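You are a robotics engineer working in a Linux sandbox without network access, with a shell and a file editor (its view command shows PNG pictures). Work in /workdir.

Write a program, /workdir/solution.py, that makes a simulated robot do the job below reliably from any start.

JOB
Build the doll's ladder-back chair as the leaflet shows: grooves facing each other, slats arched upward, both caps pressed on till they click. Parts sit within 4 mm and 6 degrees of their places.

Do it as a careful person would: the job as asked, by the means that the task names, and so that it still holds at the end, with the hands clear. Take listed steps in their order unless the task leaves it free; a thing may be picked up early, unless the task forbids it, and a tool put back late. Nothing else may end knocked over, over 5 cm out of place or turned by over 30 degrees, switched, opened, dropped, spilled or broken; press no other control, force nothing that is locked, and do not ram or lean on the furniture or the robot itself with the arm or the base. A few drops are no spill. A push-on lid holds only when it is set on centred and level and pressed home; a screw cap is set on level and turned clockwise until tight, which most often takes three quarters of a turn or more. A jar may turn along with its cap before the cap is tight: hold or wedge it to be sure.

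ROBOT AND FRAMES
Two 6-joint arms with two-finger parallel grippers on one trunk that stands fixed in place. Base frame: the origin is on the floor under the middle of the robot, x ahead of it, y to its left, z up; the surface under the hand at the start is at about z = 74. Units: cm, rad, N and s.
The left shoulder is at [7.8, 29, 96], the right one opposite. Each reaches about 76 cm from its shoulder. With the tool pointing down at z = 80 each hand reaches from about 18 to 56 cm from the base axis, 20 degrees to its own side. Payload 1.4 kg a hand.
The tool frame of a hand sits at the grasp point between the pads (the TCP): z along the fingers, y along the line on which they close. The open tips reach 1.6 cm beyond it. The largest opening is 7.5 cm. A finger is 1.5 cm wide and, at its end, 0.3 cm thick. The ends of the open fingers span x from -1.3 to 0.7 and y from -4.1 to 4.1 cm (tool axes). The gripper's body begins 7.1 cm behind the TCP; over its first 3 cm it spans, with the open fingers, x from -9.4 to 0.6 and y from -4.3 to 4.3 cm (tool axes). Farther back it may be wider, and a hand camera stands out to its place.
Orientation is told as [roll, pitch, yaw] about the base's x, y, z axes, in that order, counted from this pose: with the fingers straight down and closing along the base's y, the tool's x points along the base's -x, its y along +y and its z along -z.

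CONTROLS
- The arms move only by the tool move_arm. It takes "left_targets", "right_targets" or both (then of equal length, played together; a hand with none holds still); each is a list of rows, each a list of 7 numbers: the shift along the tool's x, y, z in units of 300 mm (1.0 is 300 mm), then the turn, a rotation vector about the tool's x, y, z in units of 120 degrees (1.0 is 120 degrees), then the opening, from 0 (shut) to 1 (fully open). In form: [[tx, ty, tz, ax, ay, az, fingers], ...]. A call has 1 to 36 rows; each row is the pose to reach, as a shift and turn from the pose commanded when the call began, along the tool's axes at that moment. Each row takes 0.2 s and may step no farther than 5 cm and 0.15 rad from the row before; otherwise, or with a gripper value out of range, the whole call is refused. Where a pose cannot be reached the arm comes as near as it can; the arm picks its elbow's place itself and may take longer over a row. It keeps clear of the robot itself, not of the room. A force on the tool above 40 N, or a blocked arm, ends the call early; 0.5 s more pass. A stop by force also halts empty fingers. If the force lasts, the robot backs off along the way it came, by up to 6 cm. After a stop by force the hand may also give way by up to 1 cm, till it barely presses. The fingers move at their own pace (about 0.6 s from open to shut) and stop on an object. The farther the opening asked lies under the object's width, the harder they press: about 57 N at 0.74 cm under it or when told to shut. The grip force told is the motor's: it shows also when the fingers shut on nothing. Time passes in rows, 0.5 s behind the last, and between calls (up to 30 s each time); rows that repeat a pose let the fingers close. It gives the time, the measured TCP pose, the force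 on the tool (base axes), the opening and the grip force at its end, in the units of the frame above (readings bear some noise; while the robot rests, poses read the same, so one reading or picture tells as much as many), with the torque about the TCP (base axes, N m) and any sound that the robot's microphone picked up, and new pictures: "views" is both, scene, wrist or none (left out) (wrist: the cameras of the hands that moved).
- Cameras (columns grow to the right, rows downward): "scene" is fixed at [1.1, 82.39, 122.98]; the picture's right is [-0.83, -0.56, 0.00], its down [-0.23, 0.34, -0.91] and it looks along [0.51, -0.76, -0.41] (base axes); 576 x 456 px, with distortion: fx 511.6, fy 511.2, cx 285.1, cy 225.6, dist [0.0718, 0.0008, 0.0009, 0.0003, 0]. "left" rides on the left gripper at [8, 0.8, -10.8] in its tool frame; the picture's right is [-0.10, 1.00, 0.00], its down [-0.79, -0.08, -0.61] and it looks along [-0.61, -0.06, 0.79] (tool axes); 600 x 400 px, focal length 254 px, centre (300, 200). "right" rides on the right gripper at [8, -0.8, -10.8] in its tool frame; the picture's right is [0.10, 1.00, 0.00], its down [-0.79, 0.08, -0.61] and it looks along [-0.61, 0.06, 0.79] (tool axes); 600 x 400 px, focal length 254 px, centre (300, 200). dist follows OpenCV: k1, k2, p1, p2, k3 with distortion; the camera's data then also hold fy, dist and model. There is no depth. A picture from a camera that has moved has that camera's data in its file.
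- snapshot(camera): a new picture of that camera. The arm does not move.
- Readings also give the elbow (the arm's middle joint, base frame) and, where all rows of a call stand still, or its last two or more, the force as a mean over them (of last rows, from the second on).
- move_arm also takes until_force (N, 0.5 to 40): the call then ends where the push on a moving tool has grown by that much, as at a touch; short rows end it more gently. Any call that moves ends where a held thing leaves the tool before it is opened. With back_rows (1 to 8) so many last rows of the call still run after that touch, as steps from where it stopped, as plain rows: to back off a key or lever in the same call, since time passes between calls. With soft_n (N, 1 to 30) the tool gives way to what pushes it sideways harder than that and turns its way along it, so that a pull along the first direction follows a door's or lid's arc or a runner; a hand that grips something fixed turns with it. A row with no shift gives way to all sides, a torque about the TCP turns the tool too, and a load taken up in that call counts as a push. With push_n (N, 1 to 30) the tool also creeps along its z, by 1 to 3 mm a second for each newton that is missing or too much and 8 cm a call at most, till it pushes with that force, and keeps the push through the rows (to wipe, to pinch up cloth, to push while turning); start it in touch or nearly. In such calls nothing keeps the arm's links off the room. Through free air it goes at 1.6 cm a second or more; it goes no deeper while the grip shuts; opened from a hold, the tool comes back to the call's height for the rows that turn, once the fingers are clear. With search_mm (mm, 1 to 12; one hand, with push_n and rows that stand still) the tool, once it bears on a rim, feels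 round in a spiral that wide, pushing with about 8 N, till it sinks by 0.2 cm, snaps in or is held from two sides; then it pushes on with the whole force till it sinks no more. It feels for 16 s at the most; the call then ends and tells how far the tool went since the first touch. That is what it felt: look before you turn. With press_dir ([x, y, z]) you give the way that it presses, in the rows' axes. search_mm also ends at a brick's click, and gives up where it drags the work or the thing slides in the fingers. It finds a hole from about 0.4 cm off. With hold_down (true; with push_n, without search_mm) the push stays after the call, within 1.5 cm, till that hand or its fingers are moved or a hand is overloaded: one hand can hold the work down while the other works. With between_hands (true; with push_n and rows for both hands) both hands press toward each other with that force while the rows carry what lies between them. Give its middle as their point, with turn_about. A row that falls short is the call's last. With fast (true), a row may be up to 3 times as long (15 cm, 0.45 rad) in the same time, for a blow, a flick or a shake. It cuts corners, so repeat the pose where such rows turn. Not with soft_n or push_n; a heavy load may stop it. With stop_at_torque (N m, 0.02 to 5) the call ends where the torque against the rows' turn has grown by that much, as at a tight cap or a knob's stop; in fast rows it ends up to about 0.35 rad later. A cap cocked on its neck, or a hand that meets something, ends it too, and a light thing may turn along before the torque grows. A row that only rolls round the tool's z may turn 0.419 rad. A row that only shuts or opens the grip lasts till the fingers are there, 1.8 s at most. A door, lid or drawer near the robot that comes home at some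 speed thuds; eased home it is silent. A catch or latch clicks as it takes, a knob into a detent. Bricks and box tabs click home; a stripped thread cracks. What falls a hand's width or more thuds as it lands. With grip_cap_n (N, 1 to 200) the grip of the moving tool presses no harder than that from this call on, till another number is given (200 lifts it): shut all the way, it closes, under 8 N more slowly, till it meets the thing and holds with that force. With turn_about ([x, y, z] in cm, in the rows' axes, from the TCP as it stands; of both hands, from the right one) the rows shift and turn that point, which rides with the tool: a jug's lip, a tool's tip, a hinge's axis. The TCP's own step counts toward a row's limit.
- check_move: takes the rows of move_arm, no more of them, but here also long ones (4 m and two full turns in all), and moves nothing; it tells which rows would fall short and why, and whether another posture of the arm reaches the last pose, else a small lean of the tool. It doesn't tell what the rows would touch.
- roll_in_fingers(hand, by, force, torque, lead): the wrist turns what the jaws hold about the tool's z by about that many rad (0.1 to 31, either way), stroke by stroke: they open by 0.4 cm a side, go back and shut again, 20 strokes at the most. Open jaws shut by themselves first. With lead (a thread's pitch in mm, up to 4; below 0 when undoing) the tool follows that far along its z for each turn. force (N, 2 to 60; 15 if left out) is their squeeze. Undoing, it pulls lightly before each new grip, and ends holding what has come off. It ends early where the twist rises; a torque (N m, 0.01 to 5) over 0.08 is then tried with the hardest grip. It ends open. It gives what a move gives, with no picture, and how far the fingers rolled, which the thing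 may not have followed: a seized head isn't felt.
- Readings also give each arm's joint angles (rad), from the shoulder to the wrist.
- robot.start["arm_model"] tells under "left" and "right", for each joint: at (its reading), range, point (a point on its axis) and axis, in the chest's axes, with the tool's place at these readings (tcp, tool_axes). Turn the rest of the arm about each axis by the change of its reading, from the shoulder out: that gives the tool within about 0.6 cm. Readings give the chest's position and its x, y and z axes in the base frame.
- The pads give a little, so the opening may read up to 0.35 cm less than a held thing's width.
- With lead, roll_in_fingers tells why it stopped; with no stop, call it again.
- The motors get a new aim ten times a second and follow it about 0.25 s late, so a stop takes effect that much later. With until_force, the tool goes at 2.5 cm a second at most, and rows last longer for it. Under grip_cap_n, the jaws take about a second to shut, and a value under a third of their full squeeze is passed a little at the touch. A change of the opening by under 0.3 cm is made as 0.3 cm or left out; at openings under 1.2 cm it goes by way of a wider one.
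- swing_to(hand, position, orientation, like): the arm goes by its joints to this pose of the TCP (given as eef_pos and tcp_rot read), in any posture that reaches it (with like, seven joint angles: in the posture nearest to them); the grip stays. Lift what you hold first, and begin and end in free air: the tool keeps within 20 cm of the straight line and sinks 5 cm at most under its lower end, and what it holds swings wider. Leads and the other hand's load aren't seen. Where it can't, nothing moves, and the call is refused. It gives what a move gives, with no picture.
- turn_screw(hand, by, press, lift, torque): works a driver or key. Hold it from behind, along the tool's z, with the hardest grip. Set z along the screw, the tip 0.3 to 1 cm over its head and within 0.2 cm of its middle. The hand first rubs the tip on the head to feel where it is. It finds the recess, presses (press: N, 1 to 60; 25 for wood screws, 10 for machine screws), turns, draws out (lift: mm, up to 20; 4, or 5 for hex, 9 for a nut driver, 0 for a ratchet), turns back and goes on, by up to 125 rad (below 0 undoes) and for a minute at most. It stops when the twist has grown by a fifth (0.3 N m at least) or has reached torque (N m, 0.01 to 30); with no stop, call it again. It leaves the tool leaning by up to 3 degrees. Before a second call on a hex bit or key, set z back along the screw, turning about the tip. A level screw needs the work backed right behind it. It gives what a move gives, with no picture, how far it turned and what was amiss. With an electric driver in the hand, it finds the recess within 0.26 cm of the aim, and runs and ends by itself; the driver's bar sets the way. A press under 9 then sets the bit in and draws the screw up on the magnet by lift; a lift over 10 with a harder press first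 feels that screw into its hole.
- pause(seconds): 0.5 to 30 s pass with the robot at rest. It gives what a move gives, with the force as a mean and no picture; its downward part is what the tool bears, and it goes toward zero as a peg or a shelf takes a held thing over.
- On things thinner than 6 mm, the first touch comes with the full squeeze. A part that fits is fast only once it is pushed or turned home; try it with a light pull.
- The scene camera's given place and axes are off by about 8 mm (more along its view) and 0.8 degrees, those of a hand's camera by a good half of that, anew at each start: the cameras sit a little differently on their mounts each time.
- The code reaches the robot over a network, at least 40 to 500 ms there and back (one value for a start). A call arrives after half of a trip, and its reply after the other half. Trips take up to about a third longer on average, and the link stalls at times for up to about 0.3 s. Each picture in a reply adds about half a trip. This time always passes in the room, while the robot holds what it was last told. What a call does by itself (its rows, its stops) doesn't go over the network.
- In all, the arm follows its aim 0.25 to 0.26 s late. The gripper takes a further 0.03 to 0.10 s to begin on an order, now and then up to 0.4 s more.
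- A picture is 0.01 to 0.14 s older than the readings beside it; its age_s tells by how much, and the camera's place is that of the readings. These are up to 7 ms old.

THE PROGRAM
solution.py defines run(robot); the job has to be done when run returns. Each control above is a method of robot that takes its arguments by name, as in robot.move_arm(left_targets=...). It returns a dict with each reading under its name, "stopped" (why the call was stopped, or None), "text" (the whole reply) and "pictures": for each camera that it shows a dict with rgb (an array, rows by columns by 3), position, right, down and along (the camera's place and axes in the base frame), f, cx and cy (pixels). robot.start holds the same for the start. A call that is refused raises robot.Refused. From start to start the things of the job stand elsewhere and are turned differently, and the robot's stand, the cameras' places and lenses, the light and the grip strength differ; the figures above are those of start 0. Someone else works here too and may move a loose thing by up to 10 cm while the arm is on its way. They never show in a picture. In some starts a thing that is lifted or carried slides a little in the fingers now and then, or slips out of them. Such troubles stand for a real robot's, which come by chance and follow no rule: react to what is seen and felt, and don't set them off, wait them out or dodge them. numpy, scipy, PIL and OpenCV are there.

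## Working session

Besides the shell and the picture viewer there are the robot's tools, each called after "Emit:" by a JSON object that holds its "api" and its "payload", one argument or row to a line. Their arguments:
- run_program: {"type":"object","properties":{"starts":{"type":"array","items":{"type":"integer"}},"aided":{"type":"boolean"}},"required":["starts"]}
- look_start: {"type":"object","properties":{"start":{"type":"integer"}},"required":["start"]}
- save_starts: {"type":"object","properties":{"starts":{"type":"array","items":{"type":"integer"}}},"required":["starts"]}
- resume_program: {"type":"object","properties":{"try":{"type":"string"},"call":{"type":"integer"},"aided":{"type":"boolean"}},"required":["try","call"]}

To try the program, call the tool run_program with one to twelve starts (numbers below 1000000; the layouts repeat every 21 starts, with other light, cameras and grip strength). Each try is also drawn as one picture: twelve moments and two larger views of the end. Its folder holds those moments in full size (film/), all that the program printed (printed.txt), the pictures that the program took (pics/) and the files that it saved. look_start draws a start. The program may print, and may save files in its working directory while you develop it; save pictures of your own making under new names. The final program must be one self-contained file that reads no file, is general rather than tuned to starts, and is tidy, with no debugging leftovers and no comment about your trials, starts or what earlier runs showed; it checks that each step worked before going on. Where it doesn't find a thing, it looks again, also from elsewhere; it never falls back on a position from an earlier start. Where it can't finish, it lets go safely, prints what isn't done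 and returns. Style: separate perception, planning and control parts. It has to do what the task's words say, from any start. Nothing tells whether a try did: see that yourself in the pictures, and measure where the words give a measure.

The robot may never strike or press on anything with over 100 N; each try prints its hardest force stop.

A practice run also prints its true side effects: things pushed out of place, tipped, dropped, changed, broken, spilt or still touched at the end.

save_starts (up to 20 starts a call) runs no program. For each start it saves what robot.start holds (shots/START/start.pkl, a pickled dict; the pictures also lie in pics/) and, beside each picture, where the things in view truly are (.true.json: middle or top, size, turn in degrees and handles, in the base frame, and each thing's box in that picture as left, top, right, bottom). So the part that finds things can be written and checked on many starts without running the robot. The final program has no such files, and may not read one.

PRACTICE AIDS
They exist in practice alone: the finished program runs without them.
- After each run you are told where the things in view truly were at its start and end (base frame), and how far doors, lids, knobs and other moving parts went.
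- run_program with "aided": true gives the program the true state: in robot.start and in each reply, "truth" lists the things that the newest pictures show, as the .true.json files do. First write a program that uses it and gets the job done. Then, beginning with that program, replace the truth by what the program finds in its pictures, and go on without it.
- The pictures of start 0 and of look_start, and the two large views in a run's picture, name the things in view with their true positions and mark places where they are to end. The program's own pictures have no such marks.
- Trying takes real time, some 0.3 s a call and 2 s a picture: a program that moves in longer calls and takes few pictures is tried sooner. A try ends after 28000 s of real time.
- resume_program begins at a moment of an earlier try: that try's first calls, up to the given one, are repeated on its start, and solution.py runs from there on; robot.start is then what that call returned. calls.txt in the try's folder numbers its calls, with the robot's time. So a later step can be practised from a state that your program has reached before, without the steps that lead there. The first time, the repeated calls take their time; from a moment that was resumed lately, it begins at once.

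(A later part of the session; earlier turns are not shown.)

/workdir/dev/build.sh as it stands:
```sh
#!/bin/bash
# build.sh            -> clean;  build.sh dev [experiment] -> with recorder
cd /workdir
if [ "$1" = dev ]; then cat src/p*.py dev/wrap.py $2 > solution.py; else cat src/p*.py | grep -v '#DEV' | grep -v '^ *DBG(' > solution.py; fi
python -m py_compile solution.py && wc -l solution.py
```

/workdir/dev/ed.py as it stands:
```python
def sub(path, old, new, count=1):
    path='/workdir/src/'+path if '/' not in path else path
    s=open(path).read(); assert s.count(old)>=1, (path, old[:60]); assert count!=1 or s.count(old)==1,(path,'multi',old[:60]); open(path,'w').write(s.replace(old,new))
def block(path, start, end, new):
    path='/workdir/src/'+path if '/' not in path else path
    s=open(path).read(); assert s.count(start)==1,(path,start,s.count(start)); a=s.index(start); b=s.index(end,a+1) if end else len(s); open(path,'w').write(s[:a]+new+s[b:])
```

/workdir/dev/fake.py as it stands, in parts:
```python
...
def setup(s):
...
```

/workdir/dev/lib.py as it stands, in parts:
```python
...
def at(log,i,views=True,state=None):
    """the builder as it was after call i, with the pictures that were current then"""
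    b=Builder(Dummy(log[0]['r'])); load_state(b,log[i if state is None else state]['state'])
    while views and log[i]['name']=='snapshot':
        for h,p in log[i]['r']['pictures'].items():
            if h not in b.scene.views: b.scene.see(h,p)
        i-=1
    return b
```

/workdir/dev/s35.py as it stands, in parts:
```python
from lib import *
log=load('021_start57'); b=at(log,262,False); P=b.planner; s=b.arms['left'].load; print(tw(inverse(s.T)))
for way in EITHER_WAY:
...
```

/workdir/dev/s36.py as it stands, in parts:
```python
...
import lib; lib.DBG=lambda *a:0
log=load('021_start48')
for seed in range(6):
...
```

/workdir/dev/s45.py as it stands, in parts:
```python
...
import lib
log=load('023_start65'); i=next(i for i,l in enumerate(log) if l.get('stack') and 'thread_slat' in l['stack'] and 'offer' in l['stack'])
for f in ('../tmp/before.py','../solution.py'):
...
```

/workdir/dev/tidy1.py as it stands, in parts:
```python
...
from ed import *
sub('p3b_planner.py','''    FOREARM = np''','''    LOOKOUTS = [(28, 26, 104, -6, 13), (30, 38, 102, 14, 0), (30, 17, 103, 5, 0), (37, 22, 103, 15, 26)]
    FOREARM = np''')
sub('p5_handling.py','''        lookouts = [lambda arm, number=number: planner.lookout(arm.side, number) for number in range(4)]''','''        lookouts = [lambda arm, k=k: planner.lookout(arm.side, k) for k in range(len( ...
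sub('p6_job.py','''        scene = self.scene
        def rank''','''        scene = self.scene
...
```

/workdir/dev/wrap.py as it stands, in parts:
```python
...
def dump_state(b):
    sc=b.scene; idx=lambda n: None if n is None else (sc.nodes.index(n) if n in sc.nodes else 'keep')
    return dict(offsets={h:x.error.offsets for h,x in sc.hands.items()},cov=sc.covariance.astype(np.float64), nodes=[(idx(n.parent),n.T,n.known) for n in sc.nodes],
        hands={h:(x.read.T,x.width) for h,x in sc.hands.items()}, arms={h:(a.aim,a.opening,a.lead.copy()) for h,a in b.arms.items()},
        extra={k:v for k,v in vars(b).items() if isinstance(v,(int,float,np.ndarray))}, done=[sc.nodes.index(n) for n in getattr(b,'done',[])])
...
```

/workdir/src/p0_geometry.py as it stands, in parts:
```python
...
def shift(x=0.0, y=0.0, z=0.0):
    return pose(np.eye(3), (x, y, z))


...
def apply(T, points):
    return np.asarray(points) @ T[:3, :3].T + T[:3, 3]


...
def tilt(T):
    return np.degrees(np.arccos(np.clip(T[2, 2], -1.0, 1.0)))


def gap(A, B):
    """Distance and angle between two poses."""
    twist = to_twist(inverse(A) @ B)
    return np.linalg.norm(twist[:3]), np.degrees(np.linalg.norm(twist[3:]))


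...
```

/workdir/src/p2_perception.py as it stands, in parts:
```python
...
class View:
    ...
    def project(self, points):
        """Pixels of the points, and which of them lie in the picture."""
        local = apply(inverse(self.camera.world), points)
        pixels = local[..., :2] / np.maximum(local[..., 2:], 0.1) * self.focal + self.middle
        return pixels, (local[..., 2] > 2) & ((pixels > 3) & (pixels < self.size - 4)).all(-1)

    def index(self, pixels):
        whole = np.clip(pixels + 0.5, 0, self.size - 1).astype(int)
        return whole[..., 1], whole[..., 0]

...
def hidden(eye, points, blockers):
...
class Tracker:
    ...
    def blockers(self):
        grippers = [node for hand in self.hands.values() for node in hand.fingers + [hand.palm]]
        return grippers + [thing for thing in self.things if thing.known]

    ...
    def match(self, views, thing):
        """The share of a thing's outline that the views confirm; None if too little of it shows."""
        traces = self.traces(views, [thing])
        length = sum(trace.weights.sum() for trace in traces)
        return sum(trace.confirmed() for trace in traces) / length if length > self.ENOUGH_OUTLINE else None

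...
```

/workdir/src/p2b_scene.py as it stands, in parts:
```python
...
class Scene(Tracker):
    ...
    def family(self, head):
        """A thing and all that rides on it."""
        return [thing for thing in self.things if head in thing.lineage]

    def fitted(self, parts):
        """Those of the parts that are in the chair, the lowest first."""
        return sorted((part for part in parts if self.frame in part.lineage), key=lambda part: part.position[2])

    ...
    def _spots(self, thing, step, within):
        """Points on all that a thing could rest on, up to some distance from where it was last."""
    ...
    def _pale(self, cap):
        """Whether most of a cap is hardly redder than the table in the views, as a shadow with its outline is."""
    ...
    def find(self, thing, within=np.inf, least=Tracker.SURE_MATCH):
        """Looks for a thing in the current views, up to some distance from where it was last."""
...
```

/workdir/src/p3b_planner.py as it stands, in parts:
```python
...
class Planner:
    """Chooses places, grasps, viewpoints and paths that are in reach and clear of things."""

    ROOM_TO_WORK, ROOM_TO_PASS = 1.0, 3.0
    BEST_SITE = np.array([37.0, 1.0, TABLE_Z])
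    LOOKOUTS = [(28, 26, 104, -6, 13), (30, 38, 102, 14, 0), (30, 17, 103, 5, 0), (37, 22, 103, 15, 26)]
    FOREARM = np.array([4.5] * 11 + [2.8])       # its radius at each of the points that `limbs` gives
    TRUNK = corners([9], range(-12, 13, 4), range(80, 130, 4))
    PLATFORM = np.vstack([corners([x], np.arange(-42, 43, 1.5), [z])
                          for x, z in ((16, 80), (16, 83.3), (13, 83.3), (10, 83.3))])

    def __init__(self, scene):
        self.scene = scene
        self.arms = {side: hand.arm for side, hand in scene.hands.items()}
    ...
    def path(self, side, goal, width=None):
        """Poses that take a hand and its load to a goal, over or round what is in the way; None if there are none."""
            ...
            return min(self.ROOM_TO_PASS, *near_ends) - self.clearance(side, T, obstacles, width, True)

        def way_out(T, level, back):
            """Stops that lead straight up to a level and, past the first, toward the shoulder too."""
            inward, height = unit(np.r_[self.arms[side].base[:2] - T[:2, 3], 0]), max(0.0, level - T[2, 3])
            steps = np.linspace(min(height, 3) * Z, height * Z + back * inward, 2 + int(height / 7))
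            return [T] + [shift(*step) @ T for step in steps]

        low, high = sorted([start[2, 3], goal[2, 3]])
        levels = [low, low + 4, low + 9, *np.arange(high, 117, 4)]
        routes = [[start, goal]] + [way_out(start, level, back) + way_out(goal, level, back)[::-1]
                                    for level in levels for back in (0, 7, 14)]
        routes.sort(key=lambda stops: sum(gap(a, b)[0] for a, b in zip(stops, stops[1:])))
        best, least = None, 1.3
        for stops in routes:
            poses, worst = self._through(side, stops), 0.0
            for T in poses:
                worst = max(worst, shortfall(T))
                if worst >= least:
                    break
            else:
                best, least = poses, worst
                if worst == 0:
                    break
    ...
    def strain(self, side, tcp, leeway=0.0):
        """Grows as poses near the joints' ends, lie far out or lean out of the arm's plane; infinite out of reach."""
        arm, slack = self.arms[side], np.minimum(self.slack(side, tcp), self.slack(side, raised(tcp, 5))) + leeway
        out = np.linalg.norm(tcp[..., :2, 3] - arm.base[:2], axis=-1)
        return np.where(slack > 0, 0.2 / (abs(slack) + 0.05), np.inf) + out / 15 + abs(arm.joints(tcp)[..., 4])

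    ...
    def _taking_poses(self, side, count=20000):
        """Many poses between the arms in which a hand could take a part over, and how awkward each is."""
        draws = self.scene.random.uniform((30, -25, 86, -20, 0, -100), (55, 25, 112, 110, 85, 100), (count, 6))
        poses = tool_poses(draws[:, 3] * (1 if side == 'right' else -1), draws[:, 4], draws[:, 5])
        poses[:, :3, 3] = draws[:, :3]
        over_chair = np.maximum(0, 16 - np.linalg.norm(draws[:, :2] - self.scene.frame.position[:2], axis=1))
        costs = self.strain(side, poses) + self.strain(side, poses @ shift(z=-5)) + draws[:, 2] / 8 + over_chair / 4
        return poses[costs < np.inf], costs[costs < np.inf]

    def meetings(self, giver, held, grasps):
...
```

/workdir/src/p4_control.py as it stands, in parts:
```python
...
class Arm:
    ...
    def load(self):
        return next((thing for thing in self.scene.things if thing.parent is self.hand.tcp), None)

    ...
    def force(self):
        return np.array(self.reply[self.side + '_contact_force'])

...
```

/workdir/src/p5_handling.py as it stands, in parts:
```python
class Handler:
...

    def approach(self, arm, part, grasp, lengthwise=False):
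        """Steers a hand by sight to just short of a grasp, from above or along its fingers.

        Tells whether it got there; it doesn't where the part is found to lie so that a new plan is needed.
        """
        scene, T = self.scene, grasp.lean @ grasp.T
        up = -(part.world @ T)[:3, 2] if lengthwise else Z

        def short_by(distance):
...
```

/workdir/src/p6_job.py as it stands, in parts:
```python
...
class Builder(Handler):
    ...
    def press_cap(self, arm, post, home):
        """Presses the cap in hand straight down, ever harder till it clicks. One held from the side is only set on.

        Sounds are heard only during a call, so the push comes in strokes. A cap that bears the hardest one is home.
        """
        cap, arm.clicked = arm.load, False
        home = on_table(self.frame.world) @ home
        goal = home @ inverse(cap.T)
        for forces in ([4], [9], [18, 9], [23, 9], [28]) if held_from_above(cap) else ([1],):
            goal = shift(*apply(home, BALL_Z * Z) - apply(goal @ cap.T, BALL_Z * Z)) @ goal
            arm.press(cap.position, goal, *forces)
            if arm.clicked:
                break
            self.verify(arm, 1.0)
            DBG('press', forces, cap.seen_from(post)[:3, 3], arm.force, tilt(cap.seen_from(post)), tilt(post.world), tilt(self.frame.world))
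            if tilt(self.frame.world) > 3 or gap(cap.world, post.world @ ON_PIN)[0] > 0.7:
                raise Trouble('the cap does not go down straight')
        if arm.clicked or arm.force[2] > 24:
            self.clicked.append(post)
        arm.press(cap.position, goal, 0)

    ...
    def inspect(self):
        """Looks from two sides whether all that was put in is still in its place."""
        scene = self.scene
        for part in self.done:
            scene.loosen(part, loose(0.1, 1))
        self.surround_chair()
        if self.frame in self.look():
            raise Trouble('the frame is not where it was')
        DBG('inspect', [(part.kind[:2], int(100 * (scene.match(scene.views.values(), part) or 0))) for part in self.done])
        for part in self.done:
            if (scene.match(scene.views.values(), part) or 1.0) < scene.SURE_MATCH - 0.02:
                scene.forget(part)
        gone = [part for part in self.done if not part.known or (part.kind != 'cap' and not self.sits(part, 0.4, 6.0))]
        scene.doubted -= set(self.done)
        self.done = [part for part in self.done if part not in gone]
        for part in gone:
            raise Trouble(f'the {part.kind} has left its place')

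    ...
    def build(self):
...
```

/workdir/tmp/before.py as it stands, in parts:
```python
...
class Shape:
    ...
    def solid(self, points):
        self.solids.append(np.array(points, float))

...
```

```bash
cd /workdir/dev; cat ed.py; python - <<'E'
from ed import *
sub('p3b_planner.py',"""    LOOKOUTS = [""","""    SAFE_X = 36.0           # what drops nearer to the robot than this may tumble off the table
    LOOKOUTS = [""")
sub('p3b_planner.py',"""        low, high = sorted([start[2, 3], goal[2, 3]])
""","""        def cost(stops):
            \"\"\"A route's length, and more if it takes a load toward the table's edge.\"\"\"
            venture = max(0.0, self.SAFE_X - min(T[0, 3] for T in stops)) if self.scene.family(hand.tcp) else 0.0
            return sum(gap(a, b)[0] for a, b in zip(stops, stops[1:])) + 6 * venture

        low, high = sorted([start[2, 3], goal[2, 3]])
""")
sub('p3b_planner.py',"""        routes.sort(key=lambda stops: sum(gap(a, b)[0] for a, b in zip(stops, stops[1:])))
        best, least = None, 1.3
        for stops in routes:
""","""        best, least = None, 1.3
        for stops in sorted(routes, key=cost):
""")
sub('p3b_planner.py',"""        costs = self.strain(side, poses) + self.strain(side, poses @ shift(z=-5)) + draws[:, 2] / 8 + over_chair / 4
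""","""        costs = self.strain(side, poses) + self.strain(side, poses @ shift(z=-5)) + draws[:, 2] / 8 + over_chair / 4
        costs += np.maximum(0, self.SAFE_X + 2 - draws[:, 0]) / 1.5
""")
sub('p6_job.py',"arm.force[2] > 24","arm.force[2] > 21")
E
cat > fake2.py <<'E'
from fake import *
import fake
# nearest x of a load on each carry
for s in map(int,sys.argv[1:]):
    b,R=setup(s); notes=[]
    lib.DBG=lambda *a: notes.append('<%s>'%a[2].round()) if a[0]=='hand over' else notes.append('!%s'%a[1]) if 'TROUBLE' in a[0] else None
    for a in b.arms.values():
        def follow(poses,opening=None,a=a,f=a.follow):
            if a.load and a.load.kind!='frame':
                P=np.array([apply(T@a.load.T,a.load.shape.centre) for T in poses]); k=P[:,0].argmin()
                if P[k,0]<35: notes.append('%s %.0f@%.0f(%.0f>%.0f)'%(a.load.kind,P[k,0],P[k,2],P[0,0],P[-1,0]))
            return f(poses,opening)
        a.follow=follow
    t=time.time(); b.build(); print(s,'cpu %.0f rows %d calls %d'%(time.time()-t,R.rows,R.calls),*notes,flush=True)
E
export OMP_NUM_THREADS=1 OPENBLAS_NUM_THREADS=1; (python fake2.py 9 0 1 2 3 4 5 6 7 8 10 > ../tmp/f1.txt 2>&1 &) ; (python fake2.py 11 12 13 14 15 16 17 18 19 20 > ../tmp/f2.txt 2>&1 &); sed -n 55,332p ../src/p2b_scene.py
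```

```text
def sub(path, old, new, count=1):
    path='/workdir/src/'+path if '/' not in path else path
    s=open(path).read(); assert s.count(old)>=1, (path, old[:60]); assert count!=1 or s.count(old)==1,(path,'multi',old[:60]); open(path,'w').write(s.replace(old,new))
def block(path, start, end, new):
    path='/workdir/src/'+path if '/' not in path else path
    s=open(path).read(); assert s.count(start)==1,(path,start,s.count(start)); a=s.index(start); b=s.index(end,a+1) if end else len(s); open(path,'w').write(s[:a]+new+s[b:])
    if kind == 'post':
        return [post_pattern(slope, askew) for slope in (0, 12, 25, 38, 52)]
    xs = np.linspace(-3.3, 3.3, 7)
    middle, lying = np.c_[xs, 0 * xs, slat_band(xs).mean(0)], shift(0, -1.8, 0.2) @ turn(X, -90)
    return [Pattern('wood', strip_probes(apply(rest, middle), 1.3 * rest[:3, 2], 1.4 * X),
                    range(0, span, 12), 0.5, [rest], askew)
            for rest, span in ((lying, 360), (np.eye(4), 180))]


class Scene(Tracker):
    """The things of the job: where they are, and how to find them when they are not known."""

    def __init__(self, start):
        super().__init__(start)
        post, slat, cap = post_shape(), slat_shape(), CapShape()
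        racks = [(-5, y) for y in (7, 0, -7)]
        self.frame, self.pad = self._new('frame', frame_shape()), self._new('pad', pad_shape())
        self.posts = [self._new('post', post) for _ in range(2)]
        self.slats = [self._new('slat', slat) for _ in racks]
        self.caps = [self._new('cap', cap) for _ in range(2)]
        self.boards = [self._new('board', board_shape((6, 6), racks)), self._new('board', board_shape((-6, 6), []))]
        self.setting = self.boards + [self._new('leaflet', leaflet_shape())]
        self.holders = {'post': [(board, shift(x, 6, BOARD_TOP) @ turn(Z, -90))
                                 for board, x in zip(self.boards[::-1], (-6, 6))],
                        'slat': [(self.boards[0], shift(*rack, BOARD_TOP)) for rack in racks]}
        for part, holder in zip(self.posts + self.slats, self.holders['post'] + self.holders['slat']):
            part.parent, part.T = holder
            self.loosen(part, spread(0.04, 0.04, 0.03, 1 if part.kind == 'slat' else 0.3, 0.3, 0.7))
        self.decoys = []        # places that looked like a part from afar but not from close by

    def _new(self, kind, shape):
        self.things.append(self.add(Node(kind, shape=shape), spread()))
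        return self.things[-1]

    def known(self):
        return [thing for thing in self.things if thing.known]

    def family(self, head):
        """A thing and all that rides on it."""
        return [thing for thing in self.things if head in thing.lineage]

    def fitted(self, parts):
        """Those of the parts that are in the chair, the lowest first."""
        return sorted((part for part in parts if self.frame in part.lineage), key=lambda part: part.position[2])

    def forget(self, head):
        for thing in self.family(head):
            thing.known = False
            self.doubted.discard(thing)
        head.parent, head.T = None, head.world

    @staticmethod
    @contextmanager
    def ignoring(part):
        """Leaves a part out of looking and planning for a while."""
        part.known = False
        try:
            yield
        finally:
            part.known = True

    def distrust(self, part):
        """Notes that a loose part was not to be had where it seemed to be."""
        if not part.held:
            self.decoys.append(part.centre)
            self.forget(part)

    def ground(self, points):
        """The height of the table or board under each point."""
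        height = np.full(np.shape(points)[:-1], TABLE_Z)
        for board in self.boards:
            if board.known:
                over = (np.abs(apply(inverse(board.world), points)[..., :2]) < (12, 12.5)).all(-1)
                height = np.where(over, TABLE_Z + BOARD_TOP, height)
        return height

    def vacant(self, part, places):
        """Those of the places (host and pose in it) that no other part of this kind takes up."""
        others = [thing for thing in self.known() if thing.kind == part.kind and thing is not part]
        return [(host, T) for host, T in places
                if host.known and not any(other.parent is host and gap(other.T, T)[0] < 2.5 for other in others)]

    def places(self, part):
        """Where a part may go in the chair as it stands: pairs of a host and a pose in it."""
        if part.kind == 'post':
            places = self.vacant(part, [(self.frame, socket) for socket in SOCKETS])
        elif part.kind == 'cap':
            places = self.vacant(part, [(post, T) for post in self.fitted(self.posts) for T in turned(20, ON_PIN)])
        else:
            place = RUNGS[(self.fitted(self.slats) + [part]).index(part)] if part.kind == 'slat' else SEAT
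            places = [(self.frame, place @ way) for way in EITHER_WAY]
        if self.fitted([part]):
            return [min(places, key=lambda place: np.dot(gap(place[0].world @ place[1], part.world), (100, 1)))]
        return places

    def misfit(self, part):
        """How far, and by what angle, a part in the chair is from its place."""
        (host, place), centre = self.places(part)[0], part.shape.centre
        T = inverse(place) @ part.seen_from(host)
        return np.linalg.norm(apply(T, centre) - centre), tilt(T) if part.kind == 'cap' else gap(T, np.eye(4))[1]

    def in_grooves(self, slat):
        """The poses at which a slat could have come to rest between the posts."""
        (frame, lowest), doubt = self.places(slat)[0], spread(0.1, 0.1, 0.3, 1, 1.5, 1)
        heights = np.arange(0, GROOVES_TOP[2, 3] - lowest[2, 3] - 0.4, 0.7)
        return [(frame, raised(lowest, height), doubt) for height in heights]

    def in_seat(self):
        """The poses at which the pad could have come to rest: flat in the recess, or with one edge on its rim."""
        options = [(self.frame, SEAT, spread(0.04, 0.04, 0.02, 0.3, 0.3, 0.5))]
        for way, overlap in itertools.product((X, -X, Y, -Y), (0.2, 0.6, 1.1)):
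            half = abs(way) @ (PAD_X, PAD_Y, 0)
            slope = turn(np.cross(way, Z), np.degrees((SEAT_Z - RECESS_Z) / (2 * half - overlap)))
            doubt = spread(*0.04 + 0.15 * abs(way[:2]), 0.02, 0.4, 0.4, 1.0)
            options.append((self.frame, SEAT @ shift(*overlap * way) @ about(-half * way, slope), doubt))
        return options

    def _niches(self, part):
        """The holders, and the places in the chair, that a lost part could have fallen into."""
        holders = [(host, T @ roll, spread(0.6, 0.15, 0.4, 5, 7, 4))
                   for host, T in self.vacant(part, self.holders.get(part.kind, []))
                   for roll in turned(90 if part.kind == 'post' else 360)]
        if not self.frame.known or part in self.setting:
            return holders
        if part.kind == 'slat':
            return holders + (self.in_grooves(part) if len(self.fitted(self.posts)) == 2 else [])
        if part.kind == 'pad':
            return self.in_seat()
        places = dict(self.places(part)).items() if part.kind == 'cap' else self.places(part)
        return holders + [(host, T, spread(0.1, 0.1, 0.4, 3, 3, 3)) for host, T in places]

    def _unexplained(self, view):
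        """The pixels that show neither a hand nor a thing that is known."""
        mask = np.zeros(view.image.shape[:2], np.uint8)
        to_camera = inverse(view.camera.world)
        for node in self.blockers():
            for solid in node.shape.solids if node.kind != 'board' else ():
                points = apply(node.world, solid)
                if apply(to_camera, points)[:, 2].min() > 1:
                    cv2.fillConvexPoly(mask, cv2.convexHull(view.project(points)[0].round().astype(np.int32)), 1)
        return cv2.dilate(mask, np.ones((5, 5))) == 0

    def _spots(self, thing, step, within):
        """Points on all that a thing could rest on, up to some distance from where it was last."""
        spots = corners(np.arange(26, 80 if thing.kind == 'leaflet' else 68, step), np.arange(-62, 62, step), [TABLE_Z])
        spots = spots[np.linalg.norm(spots[:, :2] - thing.centre[:2], axis=1) < within]
        spots[:, 2] = self.ground(spots)
        if thing in self.setting:
            return spots[spots[:, 2] == TABLE_Z]
        on_seat = (np.linalg.norm(spots - self.frame.position, axis=1) < 5) & self.frame.known
        return np.vstack([spots, spots[on_seat] + (SEAT_Z + RECESS_Z) / 2 * Z])

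    def _sightings(self, views, pattern, spots):
        """The spots at which a pattern stands out in the views, each with how clearly."""
        tints = {view: np.where(self._unexplained(view), view.tints[pattern.tint], np.nan) for view in views}

        def contrasts(view, points):
            pixels, shown = view.project(points)
            values = np.where(shown, tints[view][view.index(pixels)], np.nan)
            return np.tanh(1.5 * (values[..., 0] - values[..., 1]))

        scores = []
        for yaw in pattern.yaws:
            probes = spots[:, None, None] + apply(turn(Z, yaw), pattern.probes)
            contrast = np.hstack([contrasts(view, probes) for view in views])
            count = np.maximum(np.isfinite(contrast).sum(1) + 1, 0.7 * len(pattern.probes))
            scores.append(np.nansum(contrast, 1) / count)
        scores, sightings = np.array(scores), []
        while scores.size and scores.max() > 0.3 and len(sightings) < 8:
            k, best = np.unravel_index(scores.argmax(), scores.shape)
            close = np.linalg.norm(spots - spots[best], axis=1) < np.abs(pattern.probes[..., :2]).max()
            close &= spots[:, 2] == spots[best, 2]
            middle = spots[close & (scores[k] > 0.95 * scores[k, best])].mean(0)
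            sightings.append((scores[k, best], shift(*middle[:2], spots[best, 2]) @ turn(Z, pattern.yaws[k])))
            scores[:, close] = 0
        return sightings

    def choose(self, thing, options):
        """Fits a thing from each of some supposed places (arguments of `put`) and keeps the best. Gives its match."""
        before, views, family, outcomes = self.save(), list(self.views.values()), self.family(thing), []
        for number, option in enumerate(options):
            self.restore(before)
            self.put(thing, *option)
            for member in family:
                member.known = True
            for view in sorted(views, key=lambda view: np.linalg.norm(view.camera.position - thing.position)):
                self.fit([view], family)
            outcomes.append((self.evidence(views, family), -number, self.save()))
        _, number, state = max(outcomes)
        self.restore(state)
        matches = [self.match([view], member) for view in views for member in family]
        matches = [match for match in matches if match is not None]
        return (np.mean(matches) + min(matches)) / 2 if matches else 0.0, -number

    def gauge(self, part):
        """Finds how a part sits in the fingers, however far it may have slid down in them."""
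        tool, before = part.parent, self.save()
        outcomes = []
        for drop in np.arange(0, self.overhang(part), 0.9):
            self.restore(before)
            part.T = inverse(tool.world) @ raised(part.world, -drop)
            self.jolt(part, 4)
            self.fit(self.views.values(), [part])
            outcomes.append(((self.match(self.views.values(), part) or 0.0) + 0.04 * (drop == 0), -drop, self.save()))
        DBG('gauge', np.array([outcome[0] for outcome in outcomes]))
        self.restore(max(outcomes)[2] if max(outcomes)[0] > self.SURE_MATCH else before)

    @staticmethod
    def overhang(part):
        """How far a held part could slide down before it left the fingers."""
        return max(part.vertices[:, 2].max() - apply(part.parent.world, 1.6 * Z)[2], 0.5)

    def bite(self, slat):
        """How deep the ends of a slat reach into the grooves, at the least."""
        ends = apply(slat.world, [(m * SLAT_OUTER, 0, SLAT_HEIGHT / 2) for m in (-1, 1)])
        return min(POST_HALF - apply(inverse(post.world), ends)[:, 0].min() for post in self.posts)

    def grooved(self, slat):
        return self.bite(slat) > 0.2

    def _rest_at(self, thing, T, pattern):
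        """Tries each way of resting at a place, and again round the best one. Gives the match."""
        match, number = self.choose(thing, [(None, T @ rest, pattern.doubt, T) for rest in pattern.rests])
        if match > self.FAIR_MATCH / 2:
            T = thing.world @ inverse(pattern.rests[number])
            match, _ = self.choose(thing, [(None, T @ rest, pattern.doubt, T) for rest in pattern.rests])
        return match

    def _buried(self, thing):
        """The share of a thing that would lie inside other things than those which hold it."""
        points = apply(thing.world, (thing.shape.skin + thing.shape.centre) / 2)
        others = [other for other in self.known() if other.lineage[-1] is not thing.lineage[-1]]
        return sum((other.shape.distance(apply(inverse(other.world), points)) < -0.1).mean() for other in others)

    def _pale(self, cap):
        """Whether most of a cap is hardly redder than the table in the views, as a shadow with its outline is."""
        points, pale = apply(cap.world, (cap.shape.skin + cap.shape.centre) / 2), [False]
        others = [node for node in self.blockers() if node is not cap and node is not cap.parent]
        for view in self.views.values():
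            (pixels, shown), (table, table_shown) = view.project(points), view.project(self._spots(cap, 2, np.inf))
            shown &= ~hidden(view.camera.position, points, others)
            if table_shown.any():
                tint = view.tints['wood']
                pale += list(tint[view.index(pixels[shown])] < np.median(tint[view.index(table[table_shown])]) + 0.65)
        return np.mean(pale) > 0.45

    def find(self, thing, within=np.inf, least=Tracker.SURE_MATCH):
        """Looks for a thing in the current views, up to some distance from where it was last."""
        self.forget(thing)
        before, outcomes = self.save(), [(least, self.save())]
        views = list(self.views.values())
        groups = [[view] for view in views] if thing.kind in ('board', 'frame') else [views]
        sightings = [(score, T, pattern) for pattern in patterns_for(thing.kind) for group in groups
                     for score, T in self._sightings(group, pattern, self._spots(thing, pattern.step, within))]
        for score, T, pattern in [(0, None, None)] + sorted(sightings, key=lambda sighting: -sighting[0])[:8]:
            self.restore(before)
            if pattern:
                match = self._rest_at(thing, T, pattern)
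            else:
                match = self.choose(thing, self._niches(thing))[0] if self._niches(thing) else 0.0
            match -= 0.5 * self._buried(thing)
            match -= 0.1 * any(np.linalg.norm(thing.centre - decoy) < 2 for decoy in self.decoys)
            match -= 0.2 * (thing.kind == 'cap' and self._pale(thing))
            if match > 0.3: DBG('   try', thing.kind, score, match, thing.centre, tilt(thing.world), thing.kind == 'cap' and self._pale(thing))  #DEV
            outcomes.append((match, self.save()))
            if match > self.CLEAR_MATCH:
                break
        self.restore(max(outcomes, key=lambda outcome: outcome[0])[1])
        return thing.known

    def lies_otherwise(self, part):
        """Whether another way of resting at the same spot explains the views better."""
        if part.parent or part in (self.frame, self.pad):
            return False
        before, needed = self.save(), self.evidence(self.views.values(), [part]) + self.TELLING_EVIDENCE / 2
        better = self.find(part, 3) and self.evidence(self.views.values(), [part]) > needed
        self.restore(before)
        return better
```

```bash
cd /workdir/dev; grep -n "tints" ../src/p2_perception.py; cat > s50.py <<'E'
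from lib import *
import lib
lib.DBG=lambda *a:0
def tints(sc,part):
    points=apply(part.world,part.shape.skin if part.kind=='slat' else (part.shape.skin+part.shape.centre)/2); out=[]
    others=[n for n in sc.blockers() if n is not part and n is not part.parent]
    for view in sc.views.values():
        (px,shown),(tb,ts)=view.project(points),view.project(sc._spots(part,2,np.inf))
        shown&=~hidden(view.camera.position,points,others)
        if ts.any():
            t=view.tints['wood']; out+=list(t[view.index(px[shown])]-np.median(t[view.index(tb[ts])]))
    return np.array(out)
import collections
acc=collections.defaultdict(list)
for run in ['021_start47','021_start48','021_start57','015_start31']+[os.path.basename(r) for r in sorted(glob.glob('../runs/023_*'))]:
    log=load(run)
    for i,l in enumerate(log):
        if l['name']=='snapshot' and l['state'] and ('approach' in l['stack'] or 'search' in l['stack']) and (i+1==len(log) or log[i+1]['name']!='snapshot') and ('thread_slat' in l['stack'] or 'search' in l['stack']):
            try: b=at(log,i)
            except Exception as e: break
            sc=b.scene
            for p in sc.slats+sc.posts:
                if p.known and not p.held:
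                    t=tints(sc,p)
                    if len(t)>20: acc[p.kind,'lying' if p.parent is None else p.parent.kind].append(((t<0.65).mean(),(t<0.3).mean(),run,i))
            p=sc.slats[0]; T0,par=p.T,p.parent
            for host,T in sc.holders['slat']:
                if not any(s.parent is host and gap(s.T,T)[0]<2.5 for s in sc.slats) and host.known:
                    p.parent,p.T=host,T; t=tints(sc,p); p.parent,p.T=par,T0
                    if len(t)>20: acc['phantom',''].append(((t<0.65).mean(),(t<0.3).mean(),run,i))
for k,v in acc.items():
    a=np.array([x[:2] for x in v]); print(k,len(v),'<.65',np.percentile(a[:,0],[0,5,50,95,100]),'<.3',np.percentile(a[:,1],[0,5,50,95,100]))
    print('    ',[(round(x[0],2),round(x[1],2),x[2][-2:],x[3]) for x in sorted(v,reverse=k[0]!='phantom')[:5]])
E
export OMP_NUM_THREADS=1 OPENBLAS_NUM_THREADS=1; time python s50.py | sed 's/np.float64//g'; cat ../tmp/f1.txt ../tmp/f2.txt
```

```text
153:    def tints(self):
('slat', 'board') 340 <.65 [0.23 0.29 0.49 0.7  0.78] <.3 [0.08 0.12 0.26 0.52 0.67]
     [((0.78), (0.67), '64', 155), ((0.78), (0.59), '64', 109), ((0.78), (0.48), '58', 142), ((0.78), (0.53), '31', 4), ((0.77), (0.57), '62', 4)]
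('post', 'board') 37 <.65 [0.   0.   0.   0.01 0.01] <.3 [0. 0. 0. 0. 0.]
     [((0.01), (0.0), '57', 4), ((0.01), (0.0), '66', 12), ((0.01), (0.0), '62', 4), ((0.01), (0.0), '61', 4), ((0.0), (0.0), '71', 4)]
('phantom', '') 214 <.65 [0.87 0.91 1.   1.   1.  ] <.3 [0.46 0.85 0.99 1.   1.  ]
     [((0.87), (0.84), '57', 197), ((0.88), (0.85), '57', 195), ((0.89), (0.84), '58', 212), ((0.9), (0.9), '57', 236), ((0.9), (0.75), '57', 253)]
('slat', 'frame') 63 <.65 [0.   0.   0.35 0.47 0.53] <.3 [0.   0.   0.19 0.35 0.38]
     [((0.53), (0.35), '66', 418), ((0.47), (0.24), '66', 418), ((0.47), (0.38), '31', 491), ((0.47), (0.36), '31', 495), ((0.46), (0.23), '31', 499)]
('slat', 'lying') 31 <.65 [0.13 0.15 0.37 0.83 0.91] <.3 [0.03 0.03 0.15 0.63 0.74]
     [((0.91), (0.74), '31', 473), ((0.85), (0.54), '57', 318), ((0.81), (0.7), '65', 244), ((0.78), (0.54), '57', 311), ((0.72), (0.34), '57', 326)]
('post', 'frame') 73 <.65 [0.   0.   0.   0.03 0.04] <.3 [0. 0. 0. 0. 0.]
     [((0.04), (0.0), '31', 495), ((0.04), (0.0), '31', 491), ((0.04), (0.0), '31', 499), ((0.03), (0.0), '31', 493), ((0.03), (0.0), '31', 497)]
real	0m26.451s
user	0m15.411s
sys	0m1.929s
```

```bash
cd /workdir/dev; sed -n 148,165p ../src/p2_perception.py; sed -i "s/points=apply(part.world,part.shape.skin if.*; out=\[\]/points=apply(part.world,np.vstack([(s+2*s.mean(0))\/3 for s in part.shape.solids])); out=[]/" s50.py; sed -i "s/for p in sc.slats+sc.posts:/for p in sc.slats+sc.posts+sc.caps:/" s50.py; export OMP_NUM_THREADS=1 OPENBLAS_NUM_THREADS=1; python s50.py | sed 's/np.float64//g'; cat ../tmp/f1.txt ../tmp/f2.txt
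```

```text
    def index(self, pixels):
        whole = np.clip(pixels + 0.5, 0, self.size - 1).astype(int)
        return whole[..., 1], whole[..., 0]

    @cached_property
    def tints(self):
        """Maps in which the wooden parts, the boards and the pad stand out, whatever the light."""
        red, green, blue = np.log(cv2.GaussianBlur(self.image, (0, 0), 1.0) + 4).transpose(2, 0, 1)
        return {'wood': (red - green) / 0.2, 'board': (green - red) / 0.12, 'pad': (blue - green) / 0.18}

    @cached_property
    def edge_distance(self):
        """For each direction, how far each pixel is from an edge that runs that way."""
        image = cv2.GaussianBlur(np.log(self.image + 25), (0, 0), 0.8)
        slopes = [cv2.Sobel(image, -1, *order) / 8 for order in ((1, 0), (0, 1))]
        channel = (slopes[0] ** 2 + slopes[1] ** 2).argmax(2)[..., None]
        gx, gy = [np.take_along_axis(slope, channel, 2)[..., 0] for slope in slopes]
        edges = cv2.Canny((gx * 1e4).astype(np.int16), (gy * 1e4).astype(np.int16), 170, 340, L2gradient=True) > 0
('slat', 'board') 340 <.65 [0.   0.   0.08 0.55 0.78] <.3 [0.   0.   0.   0.37 0.73]
     [((0.78), (0.73), '64', 111), ((0.76), (0.67), '64', 109), ((0.74), (0.21), '58', 142), ((0.71), (0.49), '64', 107), ((0.66), (0.52), '75', 165)]
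('post', 'board') 37 <.65 [0.12 0.14 0.19 0.3  0.34] <.3 [0.07 0.09 0.14 0.19 0.2 ]
     [((0.34), (0.19), '71', 4), ((0.34), (0.2), '59', 4), ((0.29), (0.14), '31', 4), ((0.28), (0.2), '31', 4), ((0.26), (0.18), '75', 4)]
('cap', 'lying') 177 <.65 [0.   0.   0.05 0.22 0.78] <.3 [0.   0.   0.   0.11 0.31]
     [((0.78), (0.31), '47', 121), ((0.36), (0.19), '47', 163), ((0.34), (0.0), '31', 473), ((0.28), (0.12), '65', 285), ((0.27), (0.03), '58', 142)]
('phantom', '') 211 <.65 [0.79 0.98 1.   1.   1.  ] <.3 [0.78 0.95 1.   1.   1.  ]
     [((0.79), (0.78), '57', 197), ((0.79), (0.79), '58', 212), ((0.83), (0.79), '57', 155), ((0.91), (0.86), '47', 272), ((0.95), (0.94), '58', 210)]
('slat', 'frame') 62 <.65 [0.   0.   0.09 0.37 0.58] <.3 [0.   0.   0.03 0.21 0.29]
     [((0.58), (0.21), '57', 251), ((0.44), (0.29), '66', 418), ((0.39), (0.21), '66', 418), ((0.37), (0.28), '57', 209), ((0.34), (0.23), '66', 418)]
('slat', 'lying') 31 <.65 [0.   0.   0.27 0.61 0.8 ] <.3 [0.   0.   0.1  0.5  0.51]
     [((0.8), (0.2), '57', 318), ((0.63), (0.35), '31', 473), ((0.58), (0.26), '57', 311), ((0.58), (0.51), '65', 244), ((0.55), (0.29), '57', 328)]
('post', 'frame') 68 <.65 [0.   0.   0.   0.32 0.38] <.3 [0.   0.   0.   0.05 0.15]
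     [((0.38), (0.05), '31', 499), ((0.35), (0.15), '31', 491), ((0.35), (0.05), '31', 497), ((0.33), (0.0), '31', 495), ((0.3), (0.05), '31', 493)]
('cap', 'post') 12 <.65 [0.   0.   0.01 0.06 0.06] <.3 [0. 0. 0. 0. 0.]
     [((0.06), (0.0), '66', 418), ((0.06), (0.0), '66', 418), ((0.05), (0.0), '47', 410), ((0.05), (0.0), '71', 489), ((0.04), (0.0), '47', 473)]
The chair is built.
9 cpu 82 rows 1660 calls 177 pad 31@91(43>36)
The chair is built.
11 cpu 78 rows 1732 calls 178 pad 31@91(44>36)
```

```bash
cd /workdir/dev; python - <<'E'
from ed import *
block('p2b_scene.py',"    def _pale(self, cap):","    def find(self",'''    def _pale(self, part, share=0.85):
        """Whether a share of a wooden part is hardly redder than the table, as a shadow or an empty rack is."""
        if part.kind not in ('post', 'slat', 'cap'):
            return False
        points = apply(part.world, np.vstack([(solid + 2 * solid.mean(0)) / 3 for solid in part.shape.solids]))
        others, pale = [node for node in self.blockers() if node is not part and node is not part.parent], [False]
        for view in self.views.values():
            (pixels, shown), (table, table_shown) = view.project(points), view.project(self._spots(part, 2, np.inf))
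            shown &= ~hidden(view.camera.position, points, others)
            if table_shown.any():
                tint = view.tints['wood']
                pale += list(tint[view.index(pixels[shown])] < np.median(tint[view.index(table[table_shown])]) + 0.65)
        return np.mean(pale) > share

''')
sub('p2b_scene.py',"match -= 0.2 * (thing.kind == 'cap' and self._pale(thing))","match -= 0.2 * (thing.kind == 'cap' and self._pale(thing, 0.45)) + 0.3 * self._pale(thing)")
sub('p2b_scene.py',"tilt(thing.world), thing.kind == 'cap' and self._pale(thing))  #DEV","tilt(thing.world), self._pale(thing, 0.45), self._pale(thing))  #DEV")
sub('p2b_scene.py','''        """Whether another way of resting at the same spot explains the views better."""
''','''        """Whether a part lacks its colour, or another way of resting at the same spot explains the views better."""
        if not part.held and not self.fitted([part]) and self._pale(part):
            return True
''')
E
cat s43.py; cat ../tmp/f1.txt ../tmp/f2.txt | grep -v 'is built'
```

```text
from lib import *
import lib
first=pickle.load(open('../tmp/first.pkl','rb')); lib.DBG=lambda *a:0
def tint(sc,th):
    out=[]
    for v in sc.views.values():
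        pts=apply(th.world,np.array([s.mean(0) for s in th.shape.solids]))
        px,sh=v.project(pts); sh&=~hidden(v.camera.position,pts,[n for n in sc.blockers() if n is not th])
        tp,ts=v.project(corners(np.arange(28,60,2),np.arange(-45,45,2),[74]))
        k='pad' if th.kind=='pad' else 'wood'
        if sh.any(): out.append('%.2f/%.2f'%(np.median(v.tints[k][v.index(px[sh])]),np.median(v.tints[k][v.index(tp[ts])])))
    return ','.join(out)
for name,log in list(first.items())[int(sys.argv[1])::2]:
    b=Builder(Dummy(log[0]['r'])); sc=b.scene; t=time.time(); sc.calibrate(); sc.follow(log[1]['r'],'left'); sc.follow(log[2]['r'],'right')
    for l in log[3:5]: sc.see(l['kw']['camera'],l['r']['pictures'][l['kw']['camera']])
    for th in sc.setting+[b.frame]+b.to_do():
        if not th.known and th.parent is None: sc.find(th,np.inf,.5 if th.kind in('board','frame','leaflet') else .45)
    tr=[t for l in log for t in l['r'].get('truth',[])]
    print(name,'%.0fs'%(time.time()-t),*['%s %.1f m%.2f %s |'%(th.kind[:2],min(np.linalg.norm(np.array(x['centre'])-th.centre) for x in tr if x['name'].endswith(th.kind)),sc.match(sc.views.values(),th) or 0,tint(sc,th)) if th.known else None for th in [sc.frame,sc.posts[0],sc.slats[0]]+sc.caps],flush=True)
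9 cpu 82 rows 1660 calls 177 pad 31@91(43>36)
0 cpu 84 rows 1689 calls 181 cap 32@79(32>39) pad 31@91(47>36)
1 cpu 79 rows 1719 calls 177 pad 32@91(47>37)
2 cpu 91 rows 1775 calls 179 pad 31@91(53>36)
11 cpu 78 rows 1732 calls 178 pad 31@91(44>36)
12 cpu 89 rows 1805 calls 188 pad 31@91(46>36)
13 cpu 80 rows 1822 calls 190 cap 32@82(32>39) pad 31@91(43>36)
14 cpu 96 rows 1809 calls 191 pad 31@91(44>36)
```

```bash
cd /workdir/dev; cat > s51.py <<'E'
from lib import *
import lib
lib.DBG=lambda *a: print('     ',*[round(x,2) if isinstance(x,float) else x for x in a[1:]]) if a[0].strip()=='try' else 0
for run,after,kind in [('021_start47',173,'slat'),('021_start47',404,'cap'),('021_start57',203,'slat'),('023_start65',217,'slat'),('023_start65',238,'slat'),('021_start48',805,'cap')]:
    log=load(run)
    i=next(i for i in range(after,len(log)) if log[i]['name']=='snapshot' and 'search' in log[i]['stack'] and log[i+1]['name']!='snapshot')
    b=at(log,i); sc=b.scene; before=at(log,after-1)
    k=next(k for k,t in enumerate(before.scene.things) if t.held and t.kind==kind); p=sc.things[k]
    print(run,i,kind,'was',p.known,p.centre,[t['centre'] for l in log[i-1:i+1] for t in l['r'].get('truth',[]) if kind in t['name'].split()[-1] and np.linalg.norm(t['centre']-p.centre)<4][:1])
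    print('  ->',sc.find(p,14,.57),p.centre)
E
export OMP_NUM_THREADS=1 OPENBLAS_NUM_THREADS=1; python s51.py
```

```text
021_start47 179 slat was True [38.15 15.46 74.25] [[38.1, 15.3, 74.2]]
      slat 0 0.35 [46.35 37.17 76.24] 15.68 True True
      slat 0.42 0.34 [35.73  4.81 75.97] 105.73 False False
      slat 0.4 0.41 [35.48  5.21 76.7 ] 11.81 False False
      slat 0.35 0.75 [38.16 15.47 74.25] 88.35 True False
  -> True [38.16 15.47 74.25]
021_start47 410 cap was True [48.55  4.4  74.92] [[48.4, 4.3, 74.9]]
      cap 0.9 0.69 [48.49  4.46 74.92] 86.0 False False
  -> True [48.49  4.46 74.92]
021_start57 209 slat was True [37.23 43.2  74.95] [[37.1, 43.1, 75.0]]
      slat 0 0.32 [47.02 44.17 75.92] 12.03 True True
      slat 0.89 0.78 [37.23 43.19 74.96] 88.38 False False
  -> True [37.23 43.19 74.96]
023_start65 223 slat was True [39.72 15.46 74.22] [[39.8, 15.5, 74.2]]
      slat 0.46 0.53 [35.42  4.04 75.44] 14.1 False False
      slat 0.44 0.76 [39.7  15.47 74.22] 88.38 True False
  -> True [39.7  15.47 74.22]
023_start65 244 slat was True [41.08 23.41 75.02] [[41.2, 23.4, 75.0]]
      slat 0.73 0.76 [41.08 23.42 75.04] 88.38 True False
  -> True [41.08 23.42 75.04]
021_start48 811 cap was True [38.22 31.1  75.72] [[38.1, 30.3, 75.7]]
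      cap 0.91 0.75 [38.19 31.11 75.72] 86.0 False False
  -> True [38.19 31.11 75.72]
```

```bash
cd /workdir/dev; grep -n "_MATCH.*=" ../src/p2_perception.py; grep -h inspect ../runs/02[13]*/dbg.txt | grep -o "('[a-z]*', [0-9]*)" | tr -d "(),'" | sort -k1,1 -k2,2n | awk '{if($1!=k){k=$1;n=0;printf "\n%s:",k}; if(n++<12) printf " %s",$2}'; echo; cat ../tmp/f1.txt ../tmp/f2.txt | grep -v 'is built'
```

```text
258:    FAIR_MATCH, SURE_MATCH, CLEAR_MATCH = 0.33, 0.5, 0.62

ca: 0 0 49 53 54 56 58 58 59 60 60 61
pa: 66 67 67 67 68 70 72 73 73 73 73 74
po: 65 67 72 73 73 73 73 74 74 74 74 75
sl: 66 68 68 71 71 71 72 72 72 73 73 73
9 cpu 82 rows 1660 calls 177 pad 31@91(43>36)
0 cpu 84 rows 1689 calls 181 cap 32@79(32>39) pad 31@91(47>36)
1 cpu 79 rows 1719 calls 177 pad 32@91(47>37)
2 cpu 91 rows 1775 calls 179 pad 31@91(53>36)
3 cpu 95 rows 1858 calls 192 cap 31@79(31>39) pad 31@87(43>36)
11 cpu 78 rows 1732 calls 178 pad 31@91(44>36)
12 cpu 89 rows 1805 calls 188 pad 31@91(46>36)
13 cpu 80 rows 1822 calls 190 cap 32@82(32>39) pad 31@91(43>36)
14 cpu 96 rows 1809 calls 191 pad 31@91(44>36)
15 cpu 97 rows 1670 calls 179 slat 34@83(34>40) cap 26@82(26>42) pad 31@87(39>36)
```

```bash
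cd /workdir/dev; python - <<'E'
from ed import *
sub('p6_job.py',"""            if (scene.match(scene.views.values(), part) or 1.0) < scene.SURE_MATCH - 0.02:
""","""            least = scene.SURE_MATCH - (0.1 if part.kind == 'cap' else 0.02)
            if (scene.match(scene.views.values(), part) or 1.0) < least:
""")
E
sleep 480; cat ../tmp/f1.txt ../tmp/f2.txt | grep -v 'is built' | sort -n
```

```text
0 cpu 84 rows 1689 calls 181 cap 32@79(32>39) pad 31@91(47>36)
1 cpu 79 rows 1719 calls 177 pad 32@91(47>37)
2 cpu 91 rows 1775 calls 179 pad 31@91(53>36)
3 cpu 95 rows 1858 calls 192 cap 31@79(31>39) pad 31@87(43>36)
4 cpu 92 rows 1740 calls 180 pad 31@87(43>36)
5 cpu 114 rows 1740 calls 179 pad 31@91(48>36)
6 cpu 78 rows 1673 calls 179 cap 32@79(32>39) pad 31@87(42>36)
7 cpu 89 rows 1774 calls 181 pad 31@91(46>36)
8 cpu 82 rows 1742 calls 179 cap 34@82(34>42) pad 31@91(45>36)
9 cpu 82 rows 1660 calls 177 pad 31@91(43>36)
11 cpu 78 rows 1732 calls 178 pad 31@91(44>36)
12 cpu 89 rows 1805 calls 188 pad 31@91(46>36)
13 cpu 80 rows 1822 calls 190 cap 32@82(32>39) pad 31@91(43>36)
14 cpu 96 rows 1809 calls 191 pad 31@91(44>36)
15 cpu 97 rows 1670 calls 179 slat 34@83(34>40) cap 26@82(26>42) pad 31@87(39>36)
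16 cpu 96 rows 1792 calls 181 cap 31@102(46>42) pad 31@91(46>36)
17 cpu 114 rows 1795 calls 180 pad 31@91(46>36)
18 cpu 82 rows 1673 calls 177 pad 31@91(50>36)
19 cpu 89 rows 1598 calls 174 cap 33@88(33>39) pad 31@83(38>36)
20 cpu 83 rows 1799 calls 182 cap 33@82(33>42) pad 31@91(46>36)
```

```bash
cd /workdir; dev/build.sh; awk 'length>120' solution.py; dev/build.sh dev; cat dev/brief.sh; cp -r src bak/src_037
```

```text
2470 solution.py
2562 solution.py
#!/bin/bash
# brief.sh run [from] : compact log
for r in "$@"; do echo "=== $r"; cut -c1-190 /workdir/runs/$r/dbg.txt | grep -v '   try' | grep -v -E 'approach|hover|offer|DOWN|find board|\] +stopped|press|surprise|\] grip|seat|slid|^ |^\[4\] find (cap|pad)|\] (post|slat|cap|pad) (left|right)' | sed -E 's/( [a-z]{2}[LR][0-9]{2})+ ?[a-zLR0-9]*$//; s/; the commanded.*//; s/\(the readings.*//' | cut -c1-130; done
```

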